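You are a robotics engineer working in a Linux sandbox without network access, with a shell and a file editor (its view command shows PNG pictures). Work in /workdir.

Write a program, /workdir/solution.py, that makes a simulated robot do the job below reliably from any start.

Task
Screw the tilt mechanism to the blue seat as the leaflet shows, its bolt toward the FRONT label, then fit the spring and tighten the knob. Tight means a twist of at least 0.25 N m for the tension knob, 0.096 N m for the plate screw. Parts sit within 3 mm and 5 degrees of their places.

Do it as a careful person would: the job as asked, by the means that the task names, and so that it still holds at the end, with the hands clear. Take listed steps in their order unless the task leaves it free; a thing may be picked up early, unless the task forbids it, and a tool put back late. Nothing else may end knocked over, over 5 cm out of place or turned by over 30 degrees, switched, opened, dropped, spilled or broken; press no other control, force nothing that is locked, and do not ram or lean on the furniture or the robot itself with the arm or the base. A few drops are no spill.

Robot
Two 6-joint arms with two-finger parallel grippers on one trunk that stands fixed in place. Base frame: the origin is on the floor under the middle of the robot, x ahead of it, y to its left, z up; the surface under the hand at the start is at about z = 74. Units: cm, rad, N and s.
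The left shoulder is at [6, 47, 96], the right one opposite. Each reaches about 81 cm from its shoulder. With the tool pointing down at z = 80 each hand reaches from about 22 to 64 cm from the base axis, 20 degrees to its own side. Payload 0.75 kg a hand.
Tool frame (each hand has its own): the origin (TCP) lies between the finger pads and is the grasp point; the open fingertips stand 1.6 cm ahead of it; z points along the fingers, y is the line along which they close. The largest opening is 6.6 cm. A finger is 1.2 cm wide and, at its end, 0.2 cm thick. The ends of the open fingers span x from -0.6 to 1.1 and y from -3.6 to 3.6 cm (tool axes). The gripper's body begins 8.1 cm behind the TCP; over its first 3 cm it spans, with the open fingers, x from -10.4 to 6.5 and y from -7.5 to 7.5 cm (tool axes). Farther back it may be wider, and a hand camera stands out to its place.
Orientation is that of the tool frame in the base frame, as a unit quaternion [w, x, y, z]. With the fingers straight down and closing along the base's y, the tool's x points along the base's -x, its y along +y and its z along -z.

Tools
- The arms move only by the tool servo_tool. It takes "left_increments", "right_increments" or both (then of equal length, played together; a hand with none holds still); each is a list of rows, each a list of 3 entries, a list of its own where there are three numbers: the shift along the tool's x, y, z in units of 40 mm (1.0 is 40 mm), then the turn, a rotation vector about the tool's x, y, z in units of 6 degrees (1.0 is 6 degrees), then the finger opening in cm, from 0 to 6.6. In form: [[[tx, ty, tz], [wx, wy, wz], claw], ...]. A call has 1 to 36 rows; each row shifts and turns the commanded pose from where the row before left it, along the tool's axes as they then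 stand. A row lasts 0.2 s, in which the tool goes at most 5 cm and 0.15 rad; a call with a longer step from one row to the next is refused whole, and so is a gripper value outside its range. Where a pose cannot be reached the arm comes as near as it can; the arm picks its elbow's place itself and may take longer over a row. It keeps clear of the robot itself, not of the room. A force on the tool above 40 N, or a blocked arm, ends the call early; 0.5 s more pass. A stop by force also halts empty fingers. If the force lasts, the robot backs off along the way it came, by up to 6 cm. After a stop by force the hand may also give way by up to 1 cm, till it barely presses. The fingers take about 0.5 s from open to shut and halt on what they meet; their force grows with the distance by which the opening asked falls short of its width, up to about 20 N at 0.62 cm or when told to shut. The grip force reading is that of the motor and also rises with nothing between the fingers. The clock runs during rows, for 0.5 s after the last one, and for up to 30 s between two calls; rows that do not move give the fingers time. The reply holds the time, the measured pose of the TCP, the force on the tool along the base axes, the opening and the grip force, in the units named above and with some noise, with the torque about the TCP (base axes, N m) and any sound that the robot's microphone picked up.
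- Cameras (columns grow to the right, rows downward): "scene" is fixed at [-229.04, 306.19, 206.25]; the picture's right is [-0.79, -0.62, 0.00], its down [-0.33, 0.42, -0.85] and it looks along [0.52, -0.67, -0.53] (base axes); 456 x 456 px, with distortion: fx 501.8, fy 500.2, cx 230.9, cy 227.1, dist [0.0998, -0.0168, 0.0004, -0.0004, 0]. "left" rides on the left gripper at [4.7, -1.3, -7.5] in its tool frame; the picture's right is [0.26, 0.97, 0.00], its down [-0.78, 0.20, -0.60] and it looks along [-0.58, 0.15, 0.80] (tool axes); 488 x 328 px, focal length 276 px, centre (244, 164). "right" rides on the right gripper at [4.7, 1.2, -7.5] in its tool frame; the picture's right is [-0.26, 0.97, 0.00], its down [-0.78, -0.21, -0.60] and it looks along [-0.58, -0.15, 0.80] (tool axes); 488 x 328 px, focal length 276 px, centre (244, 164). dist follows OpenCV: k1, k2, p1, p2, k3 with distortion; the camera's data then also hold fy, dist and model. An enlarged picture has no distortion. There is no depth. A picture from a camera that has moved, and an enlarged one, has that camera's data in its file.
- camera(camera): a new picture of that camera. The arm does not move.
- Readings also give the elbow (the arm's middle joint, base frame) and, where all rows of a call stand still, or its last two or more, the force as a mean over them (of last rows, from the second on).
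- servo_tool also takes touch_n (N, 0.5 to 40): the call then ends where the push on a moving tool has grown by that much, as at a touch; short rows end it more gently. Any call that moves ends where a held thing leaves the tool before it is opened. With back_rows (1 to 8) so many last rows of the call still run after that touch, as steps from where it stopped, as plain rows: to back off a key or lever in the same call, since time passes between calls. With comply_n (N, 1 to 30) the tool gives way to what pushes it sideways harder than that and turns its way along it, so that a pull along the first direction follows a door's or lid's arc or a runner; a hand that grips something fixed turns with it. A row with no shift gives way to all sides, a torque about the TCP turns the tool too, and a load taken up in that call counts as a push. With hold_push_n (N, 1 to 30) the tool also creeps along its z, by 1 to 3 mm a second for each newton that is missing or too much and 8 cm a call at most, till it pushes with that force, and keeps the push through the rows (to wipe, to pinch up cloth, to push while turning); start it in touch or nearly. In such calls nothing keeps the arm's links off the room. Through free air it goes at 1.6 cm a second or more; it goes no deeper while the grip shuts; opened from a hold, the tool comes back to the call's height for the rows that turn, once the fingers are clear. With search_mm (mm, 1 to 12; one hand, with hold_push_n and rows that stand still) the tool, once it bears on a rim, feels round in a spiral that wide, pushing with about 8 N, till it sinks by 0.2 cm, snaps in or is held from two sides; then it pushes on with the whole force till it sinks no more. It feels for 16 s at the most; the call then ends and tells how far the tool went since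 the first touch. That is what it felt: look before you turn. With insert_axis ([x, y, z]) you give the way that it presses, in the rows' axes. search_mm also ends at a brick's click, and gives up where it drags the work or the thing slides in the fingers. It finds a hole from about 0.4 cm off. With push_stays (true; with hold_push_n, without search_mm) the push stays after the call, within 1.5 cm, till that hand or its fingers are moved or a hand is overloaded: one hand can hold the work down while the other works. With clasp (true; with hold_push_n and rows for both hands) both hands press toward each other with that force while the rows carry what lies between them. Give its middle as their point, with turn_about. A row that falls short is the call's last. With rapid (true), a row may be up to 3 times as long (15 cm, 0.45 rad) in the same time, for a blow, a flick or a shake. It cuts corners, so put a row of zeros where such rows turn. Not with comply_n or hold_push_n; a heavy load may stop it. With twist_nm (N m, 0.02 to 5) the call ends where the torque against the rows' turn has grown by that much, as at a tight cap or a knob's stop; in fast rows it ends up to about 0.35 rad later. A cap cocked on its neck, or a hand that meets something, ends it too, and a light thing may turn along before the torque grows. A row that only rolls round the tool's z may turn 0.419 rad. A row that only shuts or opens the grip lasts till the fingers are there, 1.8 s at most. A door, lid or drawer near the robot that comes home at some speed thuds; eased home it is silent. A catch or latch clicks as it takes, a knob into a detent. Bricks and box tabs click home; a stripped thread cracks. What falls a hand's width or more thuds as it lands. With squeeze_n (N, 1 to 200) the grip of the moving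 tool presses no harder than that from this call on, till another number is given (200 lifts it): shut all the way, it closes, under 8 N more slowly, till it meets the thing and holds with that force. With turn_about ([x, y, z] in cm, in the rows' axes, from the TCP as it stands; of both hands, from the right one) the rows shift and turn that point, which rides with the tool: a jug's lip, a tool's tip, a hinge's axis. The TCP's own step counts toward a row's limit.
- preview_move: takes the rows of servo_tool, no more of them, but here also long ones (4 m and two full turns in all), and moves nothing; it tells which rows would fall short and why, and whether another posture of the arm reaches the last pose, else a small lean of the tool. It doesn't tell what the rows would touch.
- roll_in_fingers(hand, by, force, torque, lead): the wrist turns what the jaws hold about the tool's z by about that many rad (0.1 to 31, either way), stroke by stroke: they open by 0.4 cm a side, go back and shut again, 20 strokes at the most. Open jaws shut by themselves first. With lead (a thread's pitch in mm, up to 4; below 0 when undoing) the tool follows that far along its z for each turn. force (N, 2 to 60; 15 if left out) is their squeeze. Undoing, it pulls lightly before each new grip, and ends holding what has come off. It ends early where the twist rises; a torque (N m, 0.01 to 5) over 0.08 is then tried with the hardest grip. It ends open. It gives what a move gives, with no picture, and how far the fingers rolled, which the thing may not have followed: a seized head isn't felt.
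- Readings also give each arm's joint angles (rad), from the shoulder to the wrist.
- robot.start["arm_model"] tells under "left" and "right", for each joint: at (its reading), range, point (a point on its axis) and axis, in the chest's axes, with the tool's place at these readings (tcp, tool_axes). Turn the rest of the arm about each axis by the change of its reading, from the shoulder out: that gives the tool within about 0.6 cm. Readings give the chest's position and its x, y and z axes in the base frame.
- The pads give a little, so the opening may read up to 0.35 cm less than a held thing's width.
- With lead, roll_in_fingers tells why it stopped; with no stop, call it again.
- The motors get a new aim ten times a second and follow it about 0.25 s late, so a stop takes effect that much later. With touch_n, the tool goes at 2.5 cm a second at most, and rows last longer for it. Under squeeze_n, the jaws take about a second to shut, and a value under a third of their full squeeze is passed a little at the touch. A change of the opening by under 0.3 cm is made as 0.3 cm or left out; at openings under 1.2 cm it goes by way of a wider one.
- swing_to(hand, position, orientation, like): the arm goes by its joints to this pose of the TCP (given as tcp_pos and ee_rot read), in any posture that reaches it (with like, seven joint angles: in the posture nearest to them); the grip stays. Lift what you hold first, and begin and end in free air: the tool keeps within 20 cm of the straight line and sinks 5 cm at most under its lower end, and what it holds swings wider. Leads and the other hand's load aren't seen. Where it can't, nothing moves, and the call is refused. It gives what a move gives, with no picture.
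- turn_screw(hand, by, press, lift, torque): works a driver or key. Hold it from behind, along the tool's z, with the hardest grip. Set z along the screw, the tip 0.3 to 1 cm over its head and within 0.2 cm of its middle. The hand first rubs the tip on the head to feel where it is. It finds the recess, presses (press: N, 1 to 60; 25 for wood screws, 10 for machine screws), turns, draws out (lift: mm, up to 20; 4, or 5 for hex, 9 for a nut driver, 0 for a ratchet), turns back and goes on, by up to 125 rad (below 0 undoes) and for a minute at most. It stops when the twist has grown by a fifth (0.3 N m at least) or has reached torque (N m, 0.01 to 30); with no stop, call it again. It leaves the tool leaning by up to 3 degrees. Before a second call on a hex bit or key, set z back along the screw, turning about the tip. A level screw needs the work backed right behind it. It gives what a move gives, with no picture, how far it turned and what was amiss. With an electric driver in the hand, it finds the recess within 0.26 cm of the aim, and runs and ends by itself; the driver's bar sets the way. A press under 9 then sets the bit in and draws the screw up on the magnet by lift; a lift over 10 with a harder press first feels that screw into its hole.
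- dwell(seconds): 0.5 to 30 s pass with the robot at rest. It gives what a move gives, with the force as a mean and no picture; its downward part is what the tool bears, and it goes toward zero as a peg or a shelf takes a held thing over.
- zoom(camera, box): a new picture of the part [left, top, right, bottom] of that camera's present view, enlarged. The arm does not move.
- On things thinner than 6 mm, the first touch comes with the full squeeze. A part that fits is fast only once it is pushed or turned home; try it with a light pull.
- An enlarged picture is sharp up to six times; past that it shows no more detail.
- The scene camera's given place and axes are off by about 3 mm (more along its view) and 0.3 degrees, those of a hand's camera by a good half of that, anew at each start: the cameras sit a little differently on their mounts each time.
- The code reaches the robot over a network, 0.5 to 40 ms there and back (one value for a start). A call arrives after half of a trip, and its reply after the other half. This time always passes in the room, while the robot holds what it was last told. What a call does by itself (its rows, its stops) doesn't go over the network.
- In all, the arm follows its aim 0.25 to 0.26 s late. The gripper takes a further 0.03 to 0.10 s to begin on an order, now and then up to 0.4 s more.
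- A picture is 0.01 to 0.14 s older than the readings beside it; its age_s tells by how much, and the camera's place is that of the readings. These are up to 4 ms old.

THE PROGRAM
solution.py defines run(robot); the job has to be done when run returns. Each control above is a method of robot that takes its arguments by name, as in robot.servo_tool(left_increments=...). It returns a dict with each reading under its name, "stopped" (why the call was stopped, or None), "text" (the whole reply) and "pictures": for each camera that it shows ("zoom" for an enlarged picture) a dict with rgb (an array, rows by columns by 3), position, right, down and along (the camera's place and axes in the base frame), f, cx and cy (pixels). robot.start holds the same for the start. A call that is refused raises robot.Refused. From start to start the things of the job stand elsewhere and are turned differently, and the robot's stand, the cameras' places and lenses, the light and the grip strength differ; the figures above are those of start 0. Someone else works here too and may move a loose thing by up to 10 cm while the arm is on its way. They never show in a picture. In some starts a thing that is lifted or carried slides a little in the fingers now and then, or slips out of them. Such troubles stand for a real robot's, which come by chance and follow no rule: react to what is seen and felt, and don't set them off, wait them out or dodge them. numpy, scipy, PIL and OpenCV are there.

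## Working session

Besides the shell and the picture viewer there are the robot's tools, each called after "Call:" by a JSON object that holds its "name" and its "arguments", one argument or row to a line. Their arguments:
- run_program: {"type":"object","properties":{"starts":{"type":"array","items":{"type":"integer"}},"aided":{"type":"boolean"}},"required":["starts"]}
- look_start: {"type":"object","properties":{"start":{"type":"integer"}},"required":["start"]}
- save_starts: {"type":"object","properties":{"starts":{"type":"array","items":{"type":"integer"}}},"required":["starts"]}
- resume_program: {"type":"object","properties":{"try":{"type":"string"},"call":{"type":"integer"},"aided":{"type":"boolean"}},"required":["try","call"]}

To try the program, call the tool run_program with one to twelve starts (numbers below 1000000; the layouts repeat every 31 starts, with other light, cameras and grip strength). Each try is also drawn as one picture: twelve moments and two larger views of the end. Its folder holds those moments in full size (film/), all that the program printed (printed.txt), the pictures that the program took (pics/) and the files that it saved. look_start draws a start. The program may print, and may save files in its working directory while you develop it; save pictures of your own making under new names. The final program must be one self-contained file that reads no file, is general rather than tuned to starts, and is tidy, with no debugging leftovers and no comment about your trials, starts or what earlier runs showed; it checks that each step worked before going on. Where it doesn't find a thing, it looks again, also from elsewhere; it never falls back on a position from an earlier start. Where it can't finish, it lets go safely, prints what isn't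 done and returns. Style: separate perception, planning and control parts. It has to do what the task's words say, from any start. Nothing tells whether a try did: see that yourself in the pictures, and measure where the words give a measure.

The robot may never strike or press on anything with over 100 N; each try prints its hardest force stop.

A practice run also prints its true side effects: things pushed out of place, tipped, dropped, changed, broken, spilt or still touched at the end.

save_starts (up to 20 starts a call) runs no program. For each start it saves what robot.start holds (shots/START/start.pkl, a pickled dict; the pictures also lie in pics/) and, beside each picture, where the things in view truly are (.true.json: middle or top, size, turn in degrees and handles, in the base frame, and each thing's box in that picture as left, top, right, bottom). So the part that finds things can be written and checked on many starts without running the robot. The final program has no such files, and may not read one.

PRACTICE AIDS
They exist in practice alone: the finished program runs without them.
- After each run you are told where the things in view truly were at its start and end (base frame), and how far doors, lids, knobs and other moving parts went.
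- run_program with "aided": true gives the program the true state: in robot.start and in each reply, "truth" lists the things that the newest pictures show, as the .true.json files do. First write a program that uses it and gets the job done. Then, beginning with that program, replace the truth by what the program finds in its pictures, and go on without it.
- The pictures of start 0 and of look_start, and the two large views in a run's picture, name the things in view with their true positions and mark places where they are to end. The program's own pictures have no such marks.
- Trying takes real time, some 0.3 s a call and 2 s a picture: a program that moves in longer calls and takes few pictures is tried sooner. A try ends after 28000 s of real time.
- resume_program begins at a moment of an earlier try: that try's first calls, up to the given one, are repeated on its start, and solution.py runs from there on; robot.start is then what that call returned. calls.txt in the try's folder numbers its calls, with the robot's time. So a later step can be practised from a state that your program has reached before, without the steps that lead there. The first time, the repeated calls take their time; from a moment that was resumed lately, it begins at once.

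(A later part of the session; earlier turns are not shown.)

```bash
cd /workdir && cat src/40_planning.py
```

```text
# ======================================================================================
# Planning
# ======================================================================================

class Box:
    """An obstacle: the span from low to high in some frame."""

    def __init__(self, low, high, frame=Pose()):
        self.centre = frame(np.add(low, high) / 2)
        self.R = frame.R
        self.half = np.subtract(high, low) / 2

    def distance(self, points):
        d = np.abs((points - self.centre) @ self.R) - self.half
        return np.linalg.norm(np.maximum(d, 0), axis=-1) + np.minimum(d.max(-1), 0)

    def blocks(self, eye, points):
        """Which lines of sight from the eye to the points pass through the box."""
        a = (eye - self.centre) @ self.R
        d = (np.atleast_2d(points) - eye) @ self.R + 1e-9
        t0, t1 = (-self.half - a) / d, (self.half - a) / d
        return np.maximum(np.minimum(t0, t1).max(-1), 0) < np.minimum(np.maximum(t0, t1).min(-1), 0.97)


class Body:
    """Spheres (x, y, z, radius) that cover an arm, its gripper and what that holds."""

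    FINGERTIP = [(0.0, 0.1, 1.0, 0.7), (0.1, 0.3, -0.5, 1.1)]
    FINGER = [(0.2, 0.7, -2.5, 1.7), (-1.3, 1.2, -5.0, 1.7), (1.9, 1.2, -5.0, 1.7)]
    PALM = ([(x, y, -8.4, 1.8) for x in (-1.1, 1.1) for y in (-6.3, -3.2, 0.0, 3.2, 6.3)]
            + [(-1.2, 0, -11.5, 3.7), (-6.0, 0, -12.0, 2.9), (-9.3, 0, -11.4, 3.2), (-1.0, 0, -15.5, 3.5)])
    ALONG = np.linspace(0.0, 1.0, 8)[:, None]

    def __init__(self, arm):
        self.arm = arm
        self.opening = 6.6
        self.load = np.zeros((0, 4))
        self.weight = 0.0

    def burden(self, postures):
        """For each posture, how hard it is for the shoulder to rise; beyond 1 it can only hold or sink."""
        elbow, wrist, R = self.arm.links(postures)
        out = np.linalg.norm((wrist - self.arm.shoulder)[:, :2], axis=1, keepdims=True)
        out = (wrist - self.arm.shoulder) * [1, 1, 0] / out
        elbow, wrist, tool = ((v * out).sum(1) for v in (elbow - self.arm.shoulder, wrist - self.arm.shoulder, R[:, :, 2]))
        return (8.2 * elbow + 10.1 * wrist + 66 * tool + 1.12 * self.weight * (wrist + self.arm.hand * tool)) / 1050

    def hand_spheres(self, tips, load):
        fingers = [(x, side * (y + self.opening / 2), z, r) for side in (-1, 1)
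                   for x, y, z, r in self.FINGER + (self.FINGERTIP if tips else [])]
        camera = [(3.3, 1.2 * self.arm.side, -8.6, 1.0), (5.3, 1.2 * self.arm.side, -8.0, 1.4)]
        return np.vstack([fingers, self.PALM, camera] + ([self.load] if tips and load else []))

    def spheres(self, postures, tips=True, load=True):
        """Centres (posture, sphere, xyz) and radii: eight on the forearm, eight on the upper arm, then the hand."""
        elbow, wrist, R = self.arm.links(postures)
        hand = self.hand_spheres(tips, load)
        centres = np.concatenate([
            wrist[:, None] + self.ALONG * (elbow - wrist)[:, None],
            elbow[:, None] + 0.7 * self.ALONG * (self.arm.shoulder - elbow)[:, None],
            wrist[:, None] + (hand[:, :3] + [0, 0, self.arm.hand]) @ R.transpose(0, 2, 1)], axis=1)
        return centres, np.r_[[3.4] * 8, [4.5] * 8, hand[:, 3]]


class Planner:
    """Finds postures and paths for one arm among the obstacles and the other arm."""

    MARGIN = 2.0
    LEVER = np.array([50.0, 55.0, 45.0, 16.0, 24.0, 13.0])
    TRUNK = Box([-30, -60, 0], [12, 60, 99]), Box([-30, -18, 0], [12, 18, 190])

    def __init__(self, body, obstacles):
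        """obstacles maps names to lists of boxes."""
        self.body = body
        self.arm = body.arm
        self.obstacles = obstacles
        self.other = None
        self.random = np.random.default_rng(0)

    def clearance(self, postures, ignore=(), tips=True):
        """For each posture, the least distance to anything that it should not touch."""
        centres, radii = self.body.spheres(postures, tips)
        hand, sizes = centres[:, 16:], radii[16:]
        gaps = [box.distance(centres) - radii for name, boxes in self.obstacles.items()
                if name not in ignore for box in boxes]
        gaps += [box.distance(hand) - sizes for box in self.TRUNK]
        gaps.append(self.gaps(hand, sizes, centres[:, 3:16], radii[3:16]) + 1.5)
        if "other arm" not in ignore:
            gaps.append(self.gaps(centres, radii, *self.other.body.spheres(self.other.q)) - 0.5)
        return np.min([gap.min(1) for gap in gaps], axis=0)

    @staticmethod
    def gaps(a, ra, b, rb):
        square = (a * a).sum(-1)[..., None] + (b * b).sum(-1)[:, None] - 2 * a @ b.transpose(0, 2, 1)
        return (np.sqrt(np.maximum(square, 0)) - rb).min(-1) - ra

    def strain(self, q):
        """How awkward a posture is: stretched, near a joint's end, or with the wrist nearly straight."""
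        room = np.minimum(q - Arm.LOW, Arm.HIGH - q)
        return (np.sum(np.maximum(0.3 - room, 0)) * 6 + max(0.35 - abs(q[4]), 0) * 8
                + max(0.65 - q[2], 0) * 5 + max(q[2] - 2.3, 0) * 2)

    def distance(self, a, b):
        return np.linalg.norm((a - b) * self.LEVER, axis=-1)

    def line(self, start, goal, step=2.0):
        """Postures along a straight line from a posture to a pose; None if a part is out of reach."""
        begin = self.arm.tool(start)
        count = max(1, math.ceil(max(norm(goal.p - begin.p), 20 * norm(log_rot(goal.R @ begin.R.T))) / step))
        path = [start]
        for i in range(1, count + 1):
            q = self.arm.solve(begin.toward(goal, i / count), path[-1], 0.02)
            if q is None or np.abs(q - path[-1]).max() > 0.7:
                return None
            path.append(q)
        return path

    def vantages(self, target, distance, slant, count, ignore=(), margin=3.0):
        """Random free postures whose camera looks at a target from a range of distances and of angles to the vertical."""
        found = []
        for _ in range(60 * count):
            turns = self.random.uniform([-math.pi, slant[0], -math.pi], [math.pi, slant[1], math.pi])
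            R = leaning(*turns)
            sight = R @ unit(np.r_[self.random.normal(size=2) * [0.1, 0.15] + [0, -0.1], 1.0])
            camera = Pose(target - sight * self.random.uniform(*distance), R)
            found += [q for q in self.arm.postures(camera @ self.arm.mount.inverse(), 0.1) if abs(q[4]) > 0.15]
            if len(found) >= 3 * count:
                break
        found = np.array(found).reshape(-1, 6)
        return list(found[self.clearance(found, ignore) > margin]) if len(found) else []

    def in_sight(self, q, points, ignore=(), border=12):
        """Which points the camera would show at a posture, with nothing in the way."""
        view = View(self.arm, q, self.body.opening, spheres=self.other.cover())
        seen, eye = view.shows(points, border, 0.5), view.pose.p
        for name, boxes in self.obstacles.items():
            for box in boxes if name not in ignore else ():
                seen &= ~box.blocks(eye, points)
        return seen

    def in_order(self, start, postures):
        """The postures, each time going on to the nearest."""
        left, ordered = list(postures), [start]
        while left:
            ordered.append(left.pop(int(self.distance(np.array(left), ordered[-1]).argmin())))
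        return ordered[1:]

    def leg(self, a, b, steady):
        """Close-set postures from a to b: a straight joint move, or one that keeps the hand's tilt."""
        count = 2 + int(self.distance(a, b) / 2.0)
        return self.arm.between(a, b, count + 1) if steady else np.linspace(a, b, count)

    def route(self, start, goal, steady=False, ignore=(), rounds=500):
        """The corners of a free path between two postures, or None."""
        ends = np.array([start, goal])
        at_ends = self.clearance(ends, ignore)

        def free(a, b, sense=1):
            """How far one gets from a toward b (with sense -1: in coming from there); None if nowhere."""
            steps = self.leg(a, b, steady)
            if steps is None:
                return None
            near_ends = (at_ends - 0.3 + 0.12 * self.distance(steps[:, None], ends)).min(1)
            good = self.clearance(steps, ignore) >= np.minimum(self.MARGIN, near_ends)
            good[1:] &= (sense * np.diff(steps[:, 1]) > -0.004) | (self.body.burden(steps[1:]) < 1)
            return b if good.all() else steps[good.argmin() - 2] if good.argmin() > 3 else None

        if steady and start[4] * goal[4] < 0:
            return None
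        path = [start, goal] if free(start, goal) is goal else self._grow(start, goal, free, steady, rounds)
        return path and self._shorten(path, free, steady)

    def _sample(self, anchor, steady):
        """A random posture round another one, likelier above it and nearer to the robot."""
        pose = self.arm.tool(anchor)
        while True:
            wide = self.random.random()
            turn = rot_z(self.random.normal() * 1.5 * wide)
            if not steady:
                turn = turn @ exp_rot(self.random.normal(size=3) * 0.6 * wide)
            shift = (self.random.normal(size=3) * [16, 22, 9] + [-4, 0, 10]) * wide + 2 * UP
            found = [q for q in self.arm.postures(Pose(pose.p + shift, turn @ pose.R))
                     if not steady or q[4] * anchor[4] > 0]
            if found:
                return found[self.random.integers(len(found))]

    def _grow(self, start, goal, free, steady, rounds):
        """Grows a tree from each end until they meet."""
        trees = [[(start, None)], [(goal, None)]]

        def reach(tree, target):
            index = int(self.distance(np.array([q for q, _ in tree]), target).argmin())
            reached = free(tree[index][0], target, 1 if tree is trees[0] else -1)
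            if reached is not None:
                tree.append((reached, index))
            return reached

        for turn in range(rounds):
            one, other = trees[turn % 2], trees[1 - turn % 2]
            anchors = trees[self.random.integers(2)]
            reached = reach(one, self._sample(anchors[int(len(anchors) * self.random.random() ** 2)][0], steady))
            if reached is not None and reach(other, reached) is reached:
                halves = []
                for tree in trees:
                    halves.append([tree[-1]])
                    while halves[-1][-1][1] is not None:
                        halves[-1].append(tree[halves[-1][-1][1]])
                return [q for q, _ in halves[0][::-1] + halves[1][1:]]
        return None

    def _shorten(self, path, free, steady):
        def without_detours(path):
            kept = [0]
            while kept[-1] < len(path) - 1:
                kept.append(next(j for j in range(len(path) - 1, kept[-1], -1)
                                 if j == kept[-1] + 1 or free(path[kept[-1]], path[j]) is path[j]))
            return [path[i] for i in kept]

        path = without_detours(path)
        for _ in range(14 * (len(path) - 2)):
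            i = self.random.integers(1, len(path) - 1)
            side = self.leg(path[i], path[i + self.random.choice([-1, 1])], steady)
            across = self.leg(path[i - 1], path[i + 1], steady)
            if across is not None:
                side = self.leg(path[i], across[self.random.integers(len(across))], steady)
            moved = None if side is None else side[len(side) // 3]
            if moved is not None and free(path[i - 1], moved) is moved and free(moved, path[i + 1]) is path[i + 1]:
                path[i] = moved
        return without_detours(path)

    def stands(self, pose, way, back, ignore=(), margin=0.5):
        """The postures for a pose that the hand can come up to along a way: (strain, posture, posture back cm before)."""
        found = []
        for q in self.arm.postures(pose, 0.08):
            path = self.line(q, pose.shifted(-back * np.asarray(way))) if q[2] > 0.42 and abs(q[4]) > 0.12 else None
            if path is not None and path[-1][2] > 0.3 and self.clearance(path, ignore, tips=False).min() > margin:
                found.append((max(self.strain(path[0]), self.strain(path[-1])), q, path[-1]))
        return sorted(found, key=lambda stand: stand[0])
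```

```bash
cd /workdir && cat src/50_control.py src/60_task.py
```

```text
# ======================================================================================
# Control
# ======================================================================================

class Dropped(Failure):
    """What a hand held has left it."""


class Bumped(Failure):
    """A move was ended by something in its way."""


class Link:
    """The connection to the robot; keeps the newest readings."""

    def __init__(self, robot):
        self.robot = robot
        self.reading = robot.start
        self.at_rest = True

    def call(self, tool, **arguments):
        reply = getattr(self.robot, tool)(**arguments)
        if "left_tcp_pos" in reply:
            self.reading = reply
            self.at_rest = tool == "dwell"
        return reply


class Hand:
    """Moves one arm, making up for the sag and the friction of its soft joints."""

    OPEN = 6.6
    STIFFNESS = np.array([70.0, 270.0, 200.0, 55.0, 150.0, 30.0]) * 100   # N cm per rad
    SAG = np.array([0.0, 3.1, 2.5, 11.0, 7.0, 0.0]) / 1000                # rad per N m of the arm's weight
    FRICTION = np.array([2.8, 2.3, 2.0, 2.5, 3.3, 2.8]) / 1000            # rad by which a moving joint trails
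    GRIND = np.array([0.0, 1.7, 1.8, 8.0, 1.5, 0.0]) / 1000               # more of that per N m that it bears

    def __init__(self, link, name, obstacles):
        self.link = link
        self.name = name
        self.arm = Arm(name, link.robot.start)
        self.body = Body(self.arm)
        self.planner = Planner(self.body, obstacles)
        self.opening = self.OPEN
        self.bias = np.zeros(6)
        self._joints = None, None
        self.command = self.q

    # ---- readings

    @property
    def q(self):
        if self._joints[0] is not self.link.reading:
            self._joints = self.link.reading, self.arm.joints_of(self.link.reading)
        return self._joints[1]

    @property
    def pose(self):
        return self.arm.tool(self.q)

    @property
    def gap(self):
        return self.link.reading[self.name + "_finger_gap"]

    def cover(self):
        """Centres and radii of spheres that cover the arm and its gripper."""
        centres, radii = self.body.spheres(self.q, load=False)
        return centres[0], radii

    def rest(self, seconds=0.5):
        """Stands still; gives the mean force on the tool."""
        reply = self._check(self.link.call("dwell", seconds=seconds))
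        return np.array(reply.get(self.name + "_mean force", reply[self.name + "_force"]))

    # ---- single calls

    def _check(self, reply):
        if reply["stopped"]:
            self.command = self.q
            kind = Dropped if "left the tool" in reply["stopped"] else Bumped
            raise kind(f"{self.name} hand: {reply['stopped']}")
        return reply

    def aim(self, command, splits=3):
        """Sends the joints straight to a command."""
        pose = self.arm.chain(command)[0]
        try:
            reply = self.link.call("swing_to", hand=self.name, position=pose.p.tolist(),
                                   orientation=np.roll(Rotation.from_matrix(pose.R).as_quat(), 1).tolist(),
                                   like=np.insert(command, 2, 0.0).tolist())
        except self.link.robot.Refused as refusal:
            if not splits:
                raise Failure(f"{self.name} hand: {refusal}")
            self.aim((self.command + command) / 2, splits - 1)
            return self.aim(command, splits - 1)
        self.command = np.array(command)
        return self._check(reply)

    def play(self, rows, **options):
        for i in range(0, len(rows), 36):
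            reply = self._check(self.link.call("servo_tool", **{self.name + "_increments": rows[i:i + 36]}, **options))
        return reply

    def grip(self, opening, rows=3, **options):
        """Opens or shuts the fingers; gives the gap."""
        self.opening = opening
        self.play([[[0, 0, 0], [0, 0, 0], opening]] * rows, **options)
        self.body.opening = self.gap
        return self.gap

    def picture(self, around=None, span=None):
        """A picture of this hand's camera; with a point and a span (cm), enlarged to show that much round it."""
        if not self.link.at_rest:
            self.rest()
        view = View(self.arm, self.q, self.gap)
        zoom = 1.0 if around is None else min(6.0, SIZE[1] * view.grain(around) / span)
        if zoom < 1.2:
            reply = self.link.call("camera", camera=self.name)
        else:
            corner = np.clip(view.project(around) - SIZE / zoom / 2, 0, SIZE - SIZE / zoom)
            reply = self.link.call("zoom", camera=self.name, box=[*corner.tolist(), *(corner + SIZE / zoom).tolist()])
        return View(self.arm, self.q, self.gap, next(iter(reply["pictures"].values())), self.planner.other.cover())

    # ---- moves

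    def offset(self, q, sense, point=(0.0, 0.0, 0.0), push=(0.0, 0.0, 0.0)):
        """By how much to overshoot a posture when the joints move in a sense and a point of the tool pushes."""
        own = self.arm.weight(q)
        extra = (self.arm.jacobian(q)[2] * self.body.weight + self.arm.jacobian(q, point)[:3].T @ push)
        friction = self.FRICTION + self.GRIND * np.abs(own - extra / 100)
        return self.bias - self.SAG * own + extra / self.STIFFNESS + sense * friction

    def move(self, q):
        """A straight joint move."""
        moved = q - self.q
        self.aim(q + self.offset(q, np.clip(moved / 0.003, -1, 1)))

    def lead(self, commands):
        """Sends the joints smoothly through close-set commands, the first being the present one."""
        poses, rows = [self.arm.chain(q)[0] for q in commands], []
        for i, (a, b) in enumerate(zip(poses, poses[1:])):
            ease = 2 if i in (0, len(poses) - 2) else 1
            parts = ease * math.ceil(max(norm(b.p - a.p) / 3, norm(log_rot(a.R.T @ b.R)) / 0.12, 0.1))
            for k in range(parts):
                step = a.toward(b, k / parts).inverse() @ a.toward(b, (k + 1) / parts)
                rows.append([(step.p / 4).tolist(), (log_rot(step.R) / deg(6)).tolist(), self.opening])
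        self.command = commands[-1]
        self.play(rows)

    def follow(self, path):
        """Goes smoothly through close-set postures, the first being the present one."""
        self.lead([self.command] + [b + self.offset(b, np.clip((b - a) / 0.002, -1, 1)) for a, b in zip(path, path[1:])])

    def travel(self, goal, ignore=()):
        """Goes to a posture by a planned path; a hand that holds something heavy keeps its tilt."""
        steady = self.body.weight > 0
        path = self.planner.route(self.q, goal, steady, ignore)
        if path is None:
            raise Failure(f"no free path for the {self.name} hand")
        self.bias *= 0.5
        for a, b in zip(path, path[1:]):
            if steady:
                self.follow(self.planner.leg(a, b, steady))
            else:
                parts = math.ceil(max(self.planner.distance(a, b) / 45, np.abs(b - a).max() / 1.6, 0.1))
                for q in np.linspace(a, b, parts + 1)[1:]:
                    self.move(q)

    def posture(self, pose):
        """The posture for a pose close by."""
        q = self.arm.solve(pose, self.q, 0.0)
        if q is None or np.abs(q - self.q).max() > 1.0:
            raise Failure(f"the {self.name} hand cannot reach {pose.p.round(1)} from where it is")
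        return q

    def slide(self, goal, step=1.5):
        """Goes to a pose along a straight line."""
        path = self.planner.line(self.q, goal, step)
        if path is None:
            raise Failure(f"the {self.name} hand cannot reach {goal.p.round(1)} in a straight line")
        self.follow(path)

    def approach(self, goal, point=(0.0, 0.0, 0.0), way=-UP, within=0.04, tries=8):
        """Comes up to a pose along a way, again and again, until a point of the tool lands true."""
        q = self.posture(goal)
        rate = np.linalg.solve(self.arm.jacobian(q), np.r_[way, 0, 0, 0])
        sense = np.where(rate < 0, -1.0, 1.0)
        back = q - sense * np.clip(np.abs(rate), 0.012, 0.1)
        for attempt in range(tries):
            self.aim(back + self.offset(back, -sense))
            self.aim(q + self.offset(q, sense))
            self.bias += (q - self.q) / (attempt + 1.2)
            miss = self.pose(point) - goal(point)
            aside = norm(miss - way * (miss @ way))
            if aside < within * (1 + 0.1 * attempt) and abs(miss @ way) < 0.15:
                break
        return aside

    def step(self, goal, way=-UP, point=(0.0, 0.0, 0.0), push=0.0):
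        """A short move along a way, after an approach; push is the force (N) to keep up along that way."""
        q = self.posture(goal)
        rate = np.linalg.solve(self.arm.jacobian(q), np.r_[way, 0, 0, 0])
        self.aim(q + self.offset(q, np.clip(rate / 0.002, -1, 1), point, push * way))

    def feel_toward(self, goal, way, stride, limit, point=(0.0, 0.0, 0.0), length=None):
        """Steps along a way to a pose until something pushes back with limit (N). Gives the distance that is left."""
        length = (goal(point) - self.pose(point)) @ way if length is None else length
        free = []
        for left in np.linspace(length, 0, max(2, math.ceil(length / stride) + 1))[1:]:
            self.step(goal.shifted(-left * way), way, point)
            free.append(-self.rest() @ way)
            short = (goal(point) - self.pose(point)) @ way
            if free[-1] - min(free) > limit or short - left > 0.12 + limit / 25:
                break
        return short

    def shove(self, point, way, distance, room=2.0):
        """Pushes what a point of the tool meets within room by a distance, then backs off. Gives how far that went.

        The arm is a soft spring: it is wound up in steps no longer than what is left to go, so nothing overshoots.
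        """
        begin, J = self.pose, self.arm.jacobian(self.q, point)
        give = way @ J[:3] @ (J[:3].T @ way / self.STIFFNESS)
        sense = np.clip(np.linalg.solve(J, np.r_[way, 0, 0, 0]) / 0.002, -1, 1)
        wound = gone = moved = 0.0
        touch = None
        while moved < distance - 0.03 and wound / give < 15 and (touch is not None or gone < room):
            step = float(np.clip(0.7 * (distance - moved), 0.07, 0.6)) if wound / give > 2 else min(0.25, 2 * give)
            q = self.posture(begin.shifted((gone + step) * way))
            self.aim(q + self.offset(q, sense, point, wound / give * way))
            went = (self.pose(point) - begin(point)) @ way - gone
            gone, wound = gone + went, wound + step - went
            touch = None if wound < max(0.7 * give, 0.14) else gone if touch is None else touch
            moved = 0.0 if touch is None or wound / give < 2 else gone - touch - 0.04
            print('      shove F %.1f step %.2f went %.3f moved %.2f' % (wound / give, step, went, moved), (self.pose(point) - begin(point) - gone * way).round(2))
        self.step(begin.shifted(gone * way), -way)
        self.step(begin.shifted((gone - 0.8) * way), -way)
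        return moved

    def relax(self):
        """Stops pushing on whatever the hand touches."""
        self.aim(self.q + self.offset(self.q, np.zeros(6)))

    def hold(self, spheres, frame, weight=0.0):
        """Notes that the hand now holds a thing that lies at a frame."""
        spheres = np.array(spheres, float)
        self.body.load = np.c_[(self.pose.inverse() @ frame)(spheres[:, :3]), spheres[:, 3]]
        self.body.weight = weight

    def release(self, opening):
        self.body.load, self.body.weight = np.zeros((0, 4)), 0.0
        self.grip(opening)

# ======================================================================================
# The job
# ======================================================================================

class Bench:
    """The two hands, what is known of the things, and the ways to look at them."""

    MIDDLE = np.array([50.0, 2.0, Seat.TOP])
    UNSEEN = ("unseen on the left", "unseen on the right")

    def __init__(self, robot):
        self.link = Link(robot)
        self.obstacles = {
            "table": [Box([12, -300, 0], [300, 300, TABLE])],
            "seat": [Box([18, -25, TABLE], [85, 30, Seat.TOP])],
            "leaflet": [Box([62, -40, TABLE], [300, 40, 103])],
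            "unseen on the left": [Box([25, 18, TABLE], [90, 62, 86])],
            "unseen on the right": [Box([15, -52, TABLE], [90, -12, 80]), Box([40, -52, TABLE], [90, -20, 98])]}
        self.left, self.right = (Hand(self.link, name, self.obstacles) for name in ("left", "right"))
        self.left.planner.other, self.right.planner.other = self.right, self.left
        self.seat = None
        self.places = {}
        self.heads = [None] * 4

    def other(self, hand):
        return hand.planner.other

    def park(self, hand):
        """Takes an empty hand out of the other one's way."""
        spot = hand.arm.shoulder + [26, -hand.arm.side * 2, 16]
        hand.travel(hand.arm.solve(Pose(spot, DOWN), np.zeros(6)))

    def make_room(self, hand, goal):
        """Parks the other hand if it is near this one's way."""
        way, other = np.linspace(hand.q, goal, 8), self.other(hand)
        if Planner.gaps(*hand.body.spheres(way), *other.body.spheres(other.q)).min() < 10:
            self.park(other)

    def watch(self, hand, points, distance, slant, times=1, views=4, ignore=()):
        """Goes from vantage to vantage until each point has been shown so many times; yields at each."""
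        points, ignore = points.reshape(-1, 3), self.UNSEEN + tuple(ignore)
        postures = [q for k in hand.planner.random.integers(len(points), size=6) for q in hand.planner.vantages(
            (points[k] + points.mean(0)) / 2, distance, slant, 10)]
        shown = np.array([hand.planner.in_sight(q, points, ignore) for q in postures]).reshape(-1, len(points))
        wanted, eyes = np.full(len(points), times), []
        for _ in range(views):
            gains = (shown * (wanted > 0)).mean(1) / max((wanted > 0).mean(), 0.2)
            for i, q in enumerate(postures):
                sight = unit(hand.arm.camera(q).p - points.mean(0))
                likeness = max((max(0.0, 1 - norm(sight - eye) / 0.6) for eye in eyes), default=0.0)
                gains[i] *= (1 - 0.7 * likeness) / (1 + hand.planner.distance(q, hand.q) / 500)
            if not postures or gains.max() < 0.1:
                return
            best = int(gains.argmax())
            if hand.planner.route(hand.q, postures[best]) is not None:
                hand.travel(postures[best])
                eyes.append(unit(hand.arm.camera(hand.q).p - points.mean(0)))
                wanted -= shown[best]
                yield
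            shown[best] = False

    # ---- loose things

    def note(self, kind, pose):
        self.places[kind] = pose
        self.obstacles[kind.NAME] = [Box(low, high, pose) for low, high in kind.BOXES]

    def survey(self, hand, centre, half, ignore=()):
        """Pictures that together show a square of the table or the seat."""
        region = centre + grid(np.linspace(-1, 1, 9), np.linspace(-1, 1, 9)) * np.r_[np.ones(2) * half, 0] + UP
        return [hand.picture() for _ in self.watch(hand, region, (30, 44), (0, deg(40)), 2, 7, ignore)]

    def find(self, hand, kind, centres, half):
        """Looks for a thing within half of one of some centres, from ever new places."""
        for attempt in range(3):
            views = self.survey(hand, centres[0], half + 3 * attempt, [kind.NAME])
            for centre in centres if views else ():
                pose = locate(views, kind, centre, half + 6 + 3 * attempt)
                if pose is not None:
                    return self.note(kind, pose)
        raise Failure(f"the {kind.NAME} was not found")

    def inspect(self, hand, spot, finder, ignore=(), views=2):
        """Shows a finder enlarged pictures of a spot from nearly above, from new places until it finds something."""
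        for _ in self.watch(hand, spot + grid([-1, 1], [-1, 1], 0.3), (14, 24), (0, deg(25)), views, views, ignore):
            found = finder(hand.picture(spot, 3.5))
            if found is not None:
                return found
        return None

    def survey_tools(self):
        """Finds the things that lie to the right of the seat."""
        centre = np.array([self.seat.p[0] + 1, -29.0, TABLE])
        self.park(self.left)
        views, kinds = [], [ToolBlock, ScrewBlock, Spring, Knob]
        for attempt in range(4):
            views += self.survey(self.right, centre, np.array([24, 14]) + 3 * attempt)
            for kind in kinds:
                pose = None if kind in self.places else locate(views, kind, centre, 27 + 3 * attempt)
                if pose is not None:
                    self.note(kind, pose)
            if all(kind in self.places for kind in kinds):
                self.obstacles[Driver.NAME] = [Box([-7, -3, 0], [7, 3, 23], self.places[ToolBlock])]
                del self.obstacles["unseen on the right"]
                return
        raise Failure("not found: " + ", ".join(kind.NAME for kind in kinds if kind not in self.places))

    def check(self, kind, views, half=1.5):
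        """Finds a thing at about its noted place. Gives how far it has shifted, or None if it is not there."""
        old = self.places[kind]
        pose = locate(views, kind, old.p, half, old.yaw, 0.25)
        if pose is None:
            return None
        self.note(kind, pose)
        return norm(pose.p - old.p)

    # ---- the seat, and the arms' errors

    def set_seat(self, pose):
        self.seat = pose
        self.obstacles["seat"] = [Box([-18, -19, -5.8], [18, 19, 0], pose)]
        self.obstacles["leaflet"] = [Box([pose.p[0] + behind, pose.p[1] - 38, TABLE], [300, pose.p[1] + 38, top])
                                     for behind, top in ((20, 79), (23, 86), (26, 102))]

    def spot_seat(self, hand):
        """Finds the seat's inserts anywhere before the robot."""
        region = self.MIDDLE + grid(np.linspace(-17, 17, 7), np.linspace(-14, 14, 7))
        for _ in self.watch(hand, region, (34, 46), (0, deg(45)), times=6, views=8, ignore=("leaflet",)):
            seat = seat_from_nuts(find_nuts(hand.picture(), self.MIDDLE, 34))
            if seat is not None:
                return seat
        raise Failure("the seat's inserts were not found")

    def calibrate(self):
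        """Looks at the seat's inserts from many postures, to learn the seat's place and both arms' errors."""
        self.park(self.right)
        for _ in range(3):
            self.set_seat(self.spot_seat(self.left))
            calibration = Calibration([self.left.arm, self.right.arm])
            for hand in (self.left, self.right):
                self.park(self.other(hand))
                holes = self.seat(Seat.HOLES)
                postures = hand.planner.vantages(self.seat.p, (24, 40), (0, deg(62)), 50, margin=4.5)
                for hole in holes:
                    postures += hand.planner.vantages(hole, (14, 22), (0, deg(62)), 8, margin=4.5)
                for q in hand.planner.in_order(hand.q, calibration.telling(hand.arm, postures, holes, 12)):
                    if hand.planner.route(hand.q, q) is not None:
                        hand.travel(q)
                        view = hand.picture()
                        if calibration.add(view, self.seat, find_nuts(view, self.seat.p, 18)):
                            self.seat, errors = calibration.solve(self.seat)
            views = [view for view, _, _ in calibration.sightings]
            side = label_side(views, self.seat)
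            if side and min(sum(view.arm is arm for view in views) for arm in calibration.arms) >= 8 \
                    and np.percentile(errors, 90) < 1.2:
                self.set_seat(self.seat @ Pose(R=rot_z(0 if side > 0 else math.pi)))
                return errors
        raise Failure("the pictures of the seat do not agree")
```

```bash
cd /workdir && cat src/62_mechanism.py src/63_screws.py dev/rec2.py dev/e34.py
```

```text
class MechanismStep:
    """Carries the mechanism onto the seat and lines its holes up with the inserts."""

    GOOD, FAIR = 0.15, 0.22
    LIFTING_REACH = 35.0
    FINGERTIP = np.array([0.0, 0.0, 1.3])

    def __init__(self, bench):
        self.bench = bench
        self.hand = bench.left

    @property
    def place(self):
        return self.bench.places[Mechanism]

    def lifting_place(self):
        """Where the mechanism is near enough to the shoulder to be lifted high."""
        out = (self.place.p - self.hand.arm.shoulder) * [1, 1, 0]
        return self.place.shifted(-unit(out) * max(0.0, norm(out) - self.LIFTING_REACH))

    def plan_carry(self):
        """A grip, the postures over the mechanism and over the seat, and the place nearest its own that they reach."""
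        seat, hand, options = self.bench.seat, self.hand, []
        for grip, short in itertools.product(Mechanism.GRIPS, (0, 2, 4, 6, 8, 10)):
            place = seat.shifted(short * unit((hand.arm.shoulder - seat.p) * [1, 1, 0]))
            stands = (hand.planner.stands(pose @ grip, -UP, back, [Mechanism.NAME])
                      for pose, back in ((self.place, 8.0), (self.lifting_place(), 9.0), (place, 2.5)))
            for take, lift, put in itertools.product(*stands):
                if min(take[1][4] * lift[1][4], lift[2][4] * put[1][4]) > 0 and abs(take[1] - put[1]).max() < 3.5:
                    cost = max(take[0], lift[0], put[0]) + 2 * (1 + grip.R[2, 2]) + 0.1 * short + (short > 0)
                    options.append((cost, grip, take[2], put[2], place))
        if not options:
            raise Failure("no grip carries the mechanism to the seat")
        return min(options, key=lambda option: option[0])[1:]

    def pushers(self, spot, way):
        """For each hand that can push at a spot with its shut fingers: the cost, its pose before, and the posture over it."""
        found = {}
        for hand in (self.bench.left, self.bench.right):
            opening, hand.body.opening = hand.body.opening, 0.0
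            for turn, lean, roll in itertools.product(range(-90, 91, 30), (0, 14, 28, 40, 50), (0, 90, 180, 270)):
                R = leaning(math.atan2(way[1], way[0]) + deg(turn), deg(lean), deg(roll))
                pose = Pose(spot - 1.2 * way - R @ self.FINGERTIP, R)
                for strain, q, over in hand.planner.stands(pose, -UP, 3.0, ["other arm"], 0.7)[:1]:
                    cost = strain + (lean / 50) ** 2 + 0.1 * np.abs(q[3:]).sum() + 0.5 * (hand is not self.hand)
                    if cost < found.get(hand, (math.inf,))[0]:
                        found[hand] = cost, hand, pose, over
            hand.body.opening = opening
        return sorted(found.values(), key=lambda pusher: pusher[0])

    def plan_push(self):
        """The first of a few pushes that together bring the mechanism to its place: its pusher, way and length."""
        place, seat = self.place, self.bench.seat
        middle, arm = Mechanism.MIDDLE_OF_WEIGHT, norm(Seat.HOLES[0])
        wanted = np.r_[place.inverse()(seat(middle))[:2] - middle[:2], arm * wrap(seat.yaw - place.yaw)]
        spots, ways = Mechanism.PUSHES[:, 0], Mechanism.PUSHES[:, 1]
        levers = np.cross(spots - middle, ways)[:, 2]
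        effects = np.c_[ways[:, :2], arm * levers / Mechanism.GYRATION ** 2]
        usable = np.ones(len(spots), bool)
        while usable.any():
            amounts = nnls(np.vstack([effects.T, np.full(len(spots), 0.06)]) * usable, np.r_[wanted, 0])[0]
            k = int((amounts * (1 + np.abs(levers) / 4)).argmax())
            way = place.R @ ways[k]
            pushers = self.pushers(place(spots[k]), way)
            print('plan', wanted, amounts.round(2), k, [(p[1].name, round(p[0], 1)) for p in pushers])
            if pushers and amounts[k] > 0:
                length = min(amounts[k], 3.0)
                self.expected = np.r_[place.R[:2, :2] @ effects[k, :2], 0, 0, 0, effects[k, 2] / arm] * length
                return pushers[0][1:], way, length * (1 + (levers[k] / Mechanism.GYRATION) ** 2)
            usable[k if amounts[k] > 0 else slice(None)] = False
        raise Failure("no hand reaches to push the mechanism into place")

    def take(self, grip):
        """Grips the mechanism from just above; gives the grip as it came out, or None."""
        hand = self.hand
        hand.approach((self.place @ grip).shifted(2.5 * UP), within=0.05, tries=4)
        hand.slide(self.place @ grip, 0.6)
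        before = hand.pose.p
        if abs(hand.grip(0.0) - Mechanism.WIDTH) > 0.3:
            print('gap', hand.gap)
            self.let_go()
            return None
        print('gap', hand.gap, before - (self.place @ grip).p, hand.pose.p - (self.place @ grip).p)
        hand.hold(Mechanism.SPHERES, self.place, Mechanism.WEIGHT)
        return self.place.inverse() @ hand.pose

    def let_go(self):
        self.hand.release(Hand.OPEN)
        self.hand.slide(self.hand.pose.shifted(4 * UP))

    def carry(self):
        """Brings the mechanism from the table onto the seat."""
        bench, hand = self.bench, self.hand
        for _ in range(5):
            grip, over, target, place = self.plan_carry()
            hand.travel(over)
            shift = bench.check(Mechanism, [hand.picture()])
            if shift is None:
                bench.find(hand, Mechanism, [self.place.p], 14)
            elif shift < 1.0 and (grip := self.take(grip)):
                break
        else:
            raise Failure("the mechanism could not be gripped")
        del bench.obstacles[Mechanism.NAME]
        hand.body.weight = Mechanism.WEIGHT / 3
        hand.slide(self.lifting_place() @ grip)
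        hand.body.weight = Mechanism.WEIGHT
        hand.slide((self.lifting_place() @ grip).shifted(9 * UP))
        hand.travel(target)
        hand.slide((place @ grip).shifted(-0.2 * UP), 0.4)
        hand.body.weight = 0.0
        hand.relax()
        lies = hand.pose @ grip.inverse()
        print('lies', lies.p - place.p, lies.yaw - place.yaw)
        bench.note(Mechanism, Pose([*lies.p[:2], Seat.TOP], rot_z(lies.yaw)))
        self.let_go()

    def push(self):
        (hand, pose, over), way, length = self.plan_push()
        bench = self.bench
        bench.make_room(hand, over)
        hand.grip(0.0)
        hand.travel(over)
        hand.approach(pose.shifted(0.6 * UP), self.FINGERTIP, within=0.1, tries=2)
        hand.step(pose)
        moved = hand.shove(self.FINGERTIP, way, length)
        print('pushed', hand.name, pose.R[:, 2], way, '%.2f of %.2f' % (moved, length), self.expected * moved / length)
        bench.note(Mechanism, self.place.nudged(self.expected * moved / length))
        hand.slide(hand.pose.shifted(3 * UP))
        hand.grip(Hand.OPEN)
        if hand is not self.hand:
            bench.park(hand)

    def measure(self):
        """Finds the mechanism on the seat by its holes; gives how far the worst one lies from its insert."""
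        bench = self.bench
        for half in (1.0, 0.7, 0.7):
            model, found = [], []
            for hole in Seat.HOLES:
                spot = self.place(hole)
                point = bench.inspect(self.hand, spot, lambda view: find_hole(view, spot, half))
                if point is not None:
                    model.append(hole)
                    found.append(point)
            if len(found) >= 3:
                pose = fit_level(np.array(model), np.array(found))
                print('residual', (pose(model) - found)[:, :2].round(2).tolist(), pose.p - bench.seat.p, pose.yaw - bench.seat.yaw)
                if np.abs(pose(model) - found).max() < 0.1:
                    bench.note(Mechanism, pose)
                    return np.linalg.norm(pose(Seat.HOLES) - bench.seat(Seat.HOLES), axis=1).max()
            bench.find(self.hand, Mechanism, [self.place.p], 10)
        raise Failure("the mechanism's holes are not seen")

    def recover(self):
        """Lets go, and finds the mechanism where it has come to lie."""
        hand = self.hand
        below = hand.pose.p * [1, 1, 0]
        self.let_go()
        self.bench.obstacles[Mechanism.NAME] = [Box(below + [-16, -16, TABLE], below + [16, 16, hand.pose.p[2] - 2])]
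        self.bench.find(hand, Mechanism, [below + TABLE * UP, below + Seat.TOP * UP], 10)

    def run(self):
        bench = self.bench
        bench.park(bench.right)
        bench.find(self.hand, Mechanism, [np.array([bench.seat.p[0], 40.0, TABLE])], 16)
        del bench.obstacles["unseen on the left"]
        for attempt in range(16):
            try:
                if self.place.p[2] < Seat.TOP - 1:
                    self.carry()
                else:
                    miss = self.measure()
                    print('MISS', miss)
                    if miss < (self.GOOD if attempt < 9 else self.FAIR):
                        return
                    self.push()
            except (Dropped, Bumped) as trouble:
                print(trouble)
                self.recover()
        raise Failure("the mechanism's holes could not be lined up")


class ScrewStep:
    """Stands a screw in each hole. Those beyond the right hand's reach pass through a hole that both hands reach."""

    OPENING = 2.4
    STYLES = [(0, 0), (15, 0), (15, 180), (27, 0), (27, 180), (38, 0), (46, 0), (52, 0)]

    def __init__(self, bench):
        self.bench = bench
        self.stock = [0, 1, 2, 3]
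        self.heads = bench.heads

    def pinches(self, hand, head, ignore=()):
        """For each lean and roll that reaches a head: the cost, the tool's orientation and the posture over it."""
        found, opening, hand.body.opening = {}, hand.body.opening, self.OPENING
        for (lean, roll), azimuth in itertools.product(self.STYLES, range(0, 360, 15)):
            R = leaning(deg(azimuth), deg(lean), deg(roll))
            for strain, q, over in hand.planner.stands(Screw.pinch(head, R), -UP, 3.5, (*ignore, "other arm"))[:1]:
                cost = strain + (lean / 45) ** 2 + 0.1 * np.abs(q[3:]).sum()
                if cost < found.get((lean, roll), (math.inf,))[0]:
                    found[lean, roll] = cost, R, over
        hand.body.opening = opening
        return found

    def plan(self, hand, source, target):
        """The cheapest way to bring a screw from one head's place to another: (cost, take, put), or None."""
        takes, puts = self.pinches(hand, source), self.pinches(hand, target)
        return min(((takes[style][0] + puts[style][0], takes[style][1:], puts[style][1:])
                    for style in takes if style in puts), key=lambda option: option[0], default=None)

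    def take(self, hand, head, R, over):
        """Pinches a head and draws the screw up; gives its tip in the tool's frame, or None."""
        hand.grip(self.OPENING)
        hand.travel(over)
        goal = Screw.pinch(head, R)
        point = goal.inverse()(head)
        hand.approach(goal.shifted(0.9 * UP), point)
        for height in (0.45, 0.0):
            hand.step(goal.shifted(height * UP))
        print('at', hand.pose(point) - head)
        gap = hand.grip(0.0)
        print('gap', gap, hand.pose(point) - head)
        held = abs(gap - Screw.WIDTH) < 0.12
        tip = hand.pose.inverse()(head + Screw.TIP) * [1, 0, 1]
        if held:
            hand.hold(Screw.SPHERES, Pose(head))
        else:
            hand.grip(self.OPENING)
        self.rise(hand)
        return tip if held else None

    @staticmethod
    def rise(hand, heights=(0.4, 0.9, 1.5, 3.5)):
        begin = hand.pose
        for height in heights:
            hand.step(begin.shifted(height * UP), UP)

    def put(self, hand, tip, R, over, k):
        """Lowers the held screw into a hole, trying round about if it stops short, and lets go."""
        bench = self.bench
        nut, hole = bench.seat(Seat.HOLES[k]), bench.places[Mechanism](Seat.HOLES[k])
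        hand.travel(over)
        for radius, angle in [(0.0, 0)] + [(r, a + 200 * r) for r in (0.17, 0.33) for a in range(0, 360, 60)]:
            spot = nut + 0.3 * (hole - nut) + rot_z(deg(angle))[:, 0] * radius
            goal = Pose(spot - R @ tip, R)
            hand.approach(goal.shifted((Mechanism.PLATE + 0.3) * UP), tip, within=0.05, tries=4)
            first = hand.pose(tip) - spot
            short = hand.feel_toward(goal.shifted(-0.6 * UP), -UP, 0.25, 6.0, tip)
            print('   sink', k, 'hole-nut', (hole - nut)[:2], first, hand.pose(tip) - spot)
            if short < 0.25:
                hand.release(self.OPENING)
                return self.rise(hand)
            self.rise(hand, (0.4, 0.9))
        raise Failure("a screw does not go into its hole")

    def head_at(self, k):
        return np.r_[self.bench.seat(Seat.HOLES[k])[:2], Screw.STANDING]

    def standing(self, hand, k):
        """Where the head of the screw in a hole shows; None if there is none."""
        head = self.head_at(k)
        return self.bench.inspect(hand, head, lambda view: find_head(view, head, 0.4, False), views=3)

    def next_in_block(self):
        """The head of a screw that is still in the block."""
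        bench = self.bench
        for _ in range(3):
            for k in self.stock:
                spot = bench.places[ScrewBlock](ScrewBlock.HEADS[k])
                head = bench.inspect(bench.right, spot, lambda view: find_head(view, spot, 0.8, True), [ScrewBlock.NAME])
                if head is not None:
                    return k, head
            bench.find(bench.right, ScrewBlock, [bench.places[ScrewBlock].p], 12)
        raise Failure("no screw is found in the block")

    def bring(self, hand, head, k):
        """Takes a screw to a hole; tells if it came away."""
        plan = self.plan(hand, head, self.head_at(k))
        if plan is None:
            raise Failure("a screw is out of reach")
        print('bring', hand.name, k, plan[0], plan[1][0][:, 2], plan[2][0][:, 2], plan[1][0][2, 0])
        tip = self.take(hand, head, *plan[1])
        if tip is not None:
            self.put(hand, tip, *plan[2], k)
            self.heads[k] = self.standing(hand, k)
            print('stands', k, self.heads[k])
        return tip is not None

    def run(self):
        bench = self.bench
        left, right = bench.left, bench.right
        costs = {hand: [min((cost for cost, _, _ in self.pinches(hand, self.head_at(k)).values()), default=99)
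                        for k in range(4)] for hand in (left, right)}
        station = int(np.add(costs[left], costs[right]).argmin())
        remote = [k for k in range(4) if k != station and costs[right][k] > costs[left][k] + 1.5]
        order = remote + [k for k in range(4) if k not in remote and k != station] + [station]
        print(np.round(costs[left], 1), np.round(costs[right], 1), station, order)
        for _ in range(14):
            k = next((k for k in order if self.heads[k] is None), None)
            if k is None:
                return
            if k in remote and self.heads[station] is not None:
                bench.park(right)
                if self.bring(left, self.heads[station], k):
                    self.heads[station] = None
                bench.park(left)
            else:
                slot, head = self.next_in_block()
                if self.bring(right, head, station if k in remote else k):
                    self.stock.remove(slot)
        raise Failure("not all screws could be set in")
import pickle,time
np.set_printoptions(precision=3, suppress=True, linewidth=170)
class Rec:
    def __init__(s, robot):
        s.base = 0; s._r = robot; s.start = robot.start; s.Refused = robot.Refused; s.log = [('start', {}, robot.start)]; s.t0=time.time()
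    def __getattr__(s, name):
        def f(**kw):
            try: o = getattr(s._r, name)(**kw)
            except s.Refused as e:
                print('REFUSED',name,str(e)[:150]); raise
            s.log.append((name, kw, o)); return o
        return f
    def save(s): pickle.dump(s.log, open('log.pkl', 'wb')); print('real %.0f s, %d calls'%(time.time()-s.t0,len(s.log)))
CAL={4:{'left': [0.01401, -0.00215, -0.00964, -0.04375, -0.00688, -0.02042, -0.00768, -0.11561, -0.05139, 0.00386, 0.00635, 0.0669, 0.04458, 0.06517, -0.00172, 0.00097, 1e-05], 'right': [0.00781, 0.00171, -0.00201, -0.02454, -0.01719, -0.00305, -0.00291, 0.1145, -0.04471, -0.00158, -0.00147, 0.16434, 0.15966, 0.01816, -0.00291, -0.00055, -0.00013]},
8:{'left': [-0.00342, 0.00643, 0.00664, -0.00038, -0.01755, 0.06659, -0.00189, 0.03259, 0.06862, -0.0007, -0.0085, -0.04134, -0.15075, 0.11043, -0.00192, 0.0006, -7e-05], 'right': [-0.00108, 0.00014, 0.00035, 0.01371, -0.02479, 0.0022, -0.00523, -0.03483, -0.03796, 0.00101, -0.00035, 0.22588, 0.05596, -0.46636, 0.00058, 0.00087, 1e-05]}}
def truth(o,name): return [t for t in o.get('truth',[]) if name in t['name']]
def notes(o): return [l[:150] for l in o['text'].split('\n') if not any(l.startswith(k) for k in ('t:','left_','right_','chest','head pan','left joints','right joints','stops so far','stopped in'))]
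def tr(o,*names):
    for t in o.get('truth',[]):
        if any(n in t['name'] for n in names): print('     ',t['name'][:22],t['centre'],'yaw',t.get('yaw'),'tilt',t.get('tilt'),t.get('now',''))
def sayt(rb,H,tip=(0,0,0),tag=''):
    o=H.link.reading; P=H.pose
    print('#%d'%(len(rb.log)-1),'t%.1f'%o['t'],tag,H.name[0],P(tip).round(2),'F',o.get(H.name+'_mean force',o[H.name+'_force']),'T',o[H.name+'_torque'],'gap',H.gap,o['stopped'] or '',notes(o) or '')
import io,base64,zlib
def ckpt(rb,J,name):
    J.link.call('dwell',seconds=0.5)
    class P(pickle.Pickler):
        def persistent_id(s,o):
            if o is rb: return 'robot'
            if o is J.link.reading: return 'reading'
            if isinstance(o,type) and globals().get(o.__name__) is o and o.__module__==Pose.__module__: return o.__name__
            if isinstance(o,View): return 'None'
    for h in (J.left,J.right): h._joints=None,None
    b=io.BytesIO(); P(b).dump(J); n=len(rb.log)-1+rb.base
    pickle.dump((n,b.getvalue()),open(name+'.ck','wb')); print('checkpoint',name,'call',n,'t',J.link.reading['t'],'cpu %.0f'%time.process_time())
def restore(rb,blob=None):
    n,b=pickle.loads(blob or zlib.decompress(base64.b64decode(CKPT if not isinstance(CKPT,dict) else CKPT[min(CKPT,key=lambda t:abs(t-rb.start["t"]))])))
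    class U(pickle.Unpickler):
        def persistent_load(s,k): return rb if k=='robot' else rb.start if k=='reading' else None if k=='None' else globals()[k]
    rb.base=n; J=U(io.BytesIO(b)).load()
    for h in (J.left,J.right): h.body.__dict__.setdefault('weight',0.0)
    J.set_seat(J.seat); J.__dict__.setdefault('heads',[None]*4)
    return J
import traceback
def guarded(robot,body):
    rb=Rec(robot); import builtins; f=open('o.txt','w')
    globals()['print']=lambda *a: builtins.print('#%d'%(len(rb.log)-1+rb.base),*a,file=f,flush=True)
    try: body(rb,restore(rb) if 'CKPT' in globals() else Bench(rb))
    except Exception as e:
        print(traceback.format_exc()); builtins.print(repr(e)[:300])
    finally: rb.save(); f.close()
def body(rb,J):
    done=J.__dict__.setdefault('done',[])
    for name,f in (('cal',lambda:print(J.calibrate().round(2),J.seat.p)),('mech',lambda:MechanismStep(J).run()),('right',J.survey_tools),('screws',lambda:ScrewStep(J).run())):
        if name not in done:
            f(); done.append(name); ckpt(rb,J,name)
def run(robot): guarded(robot,body)
```

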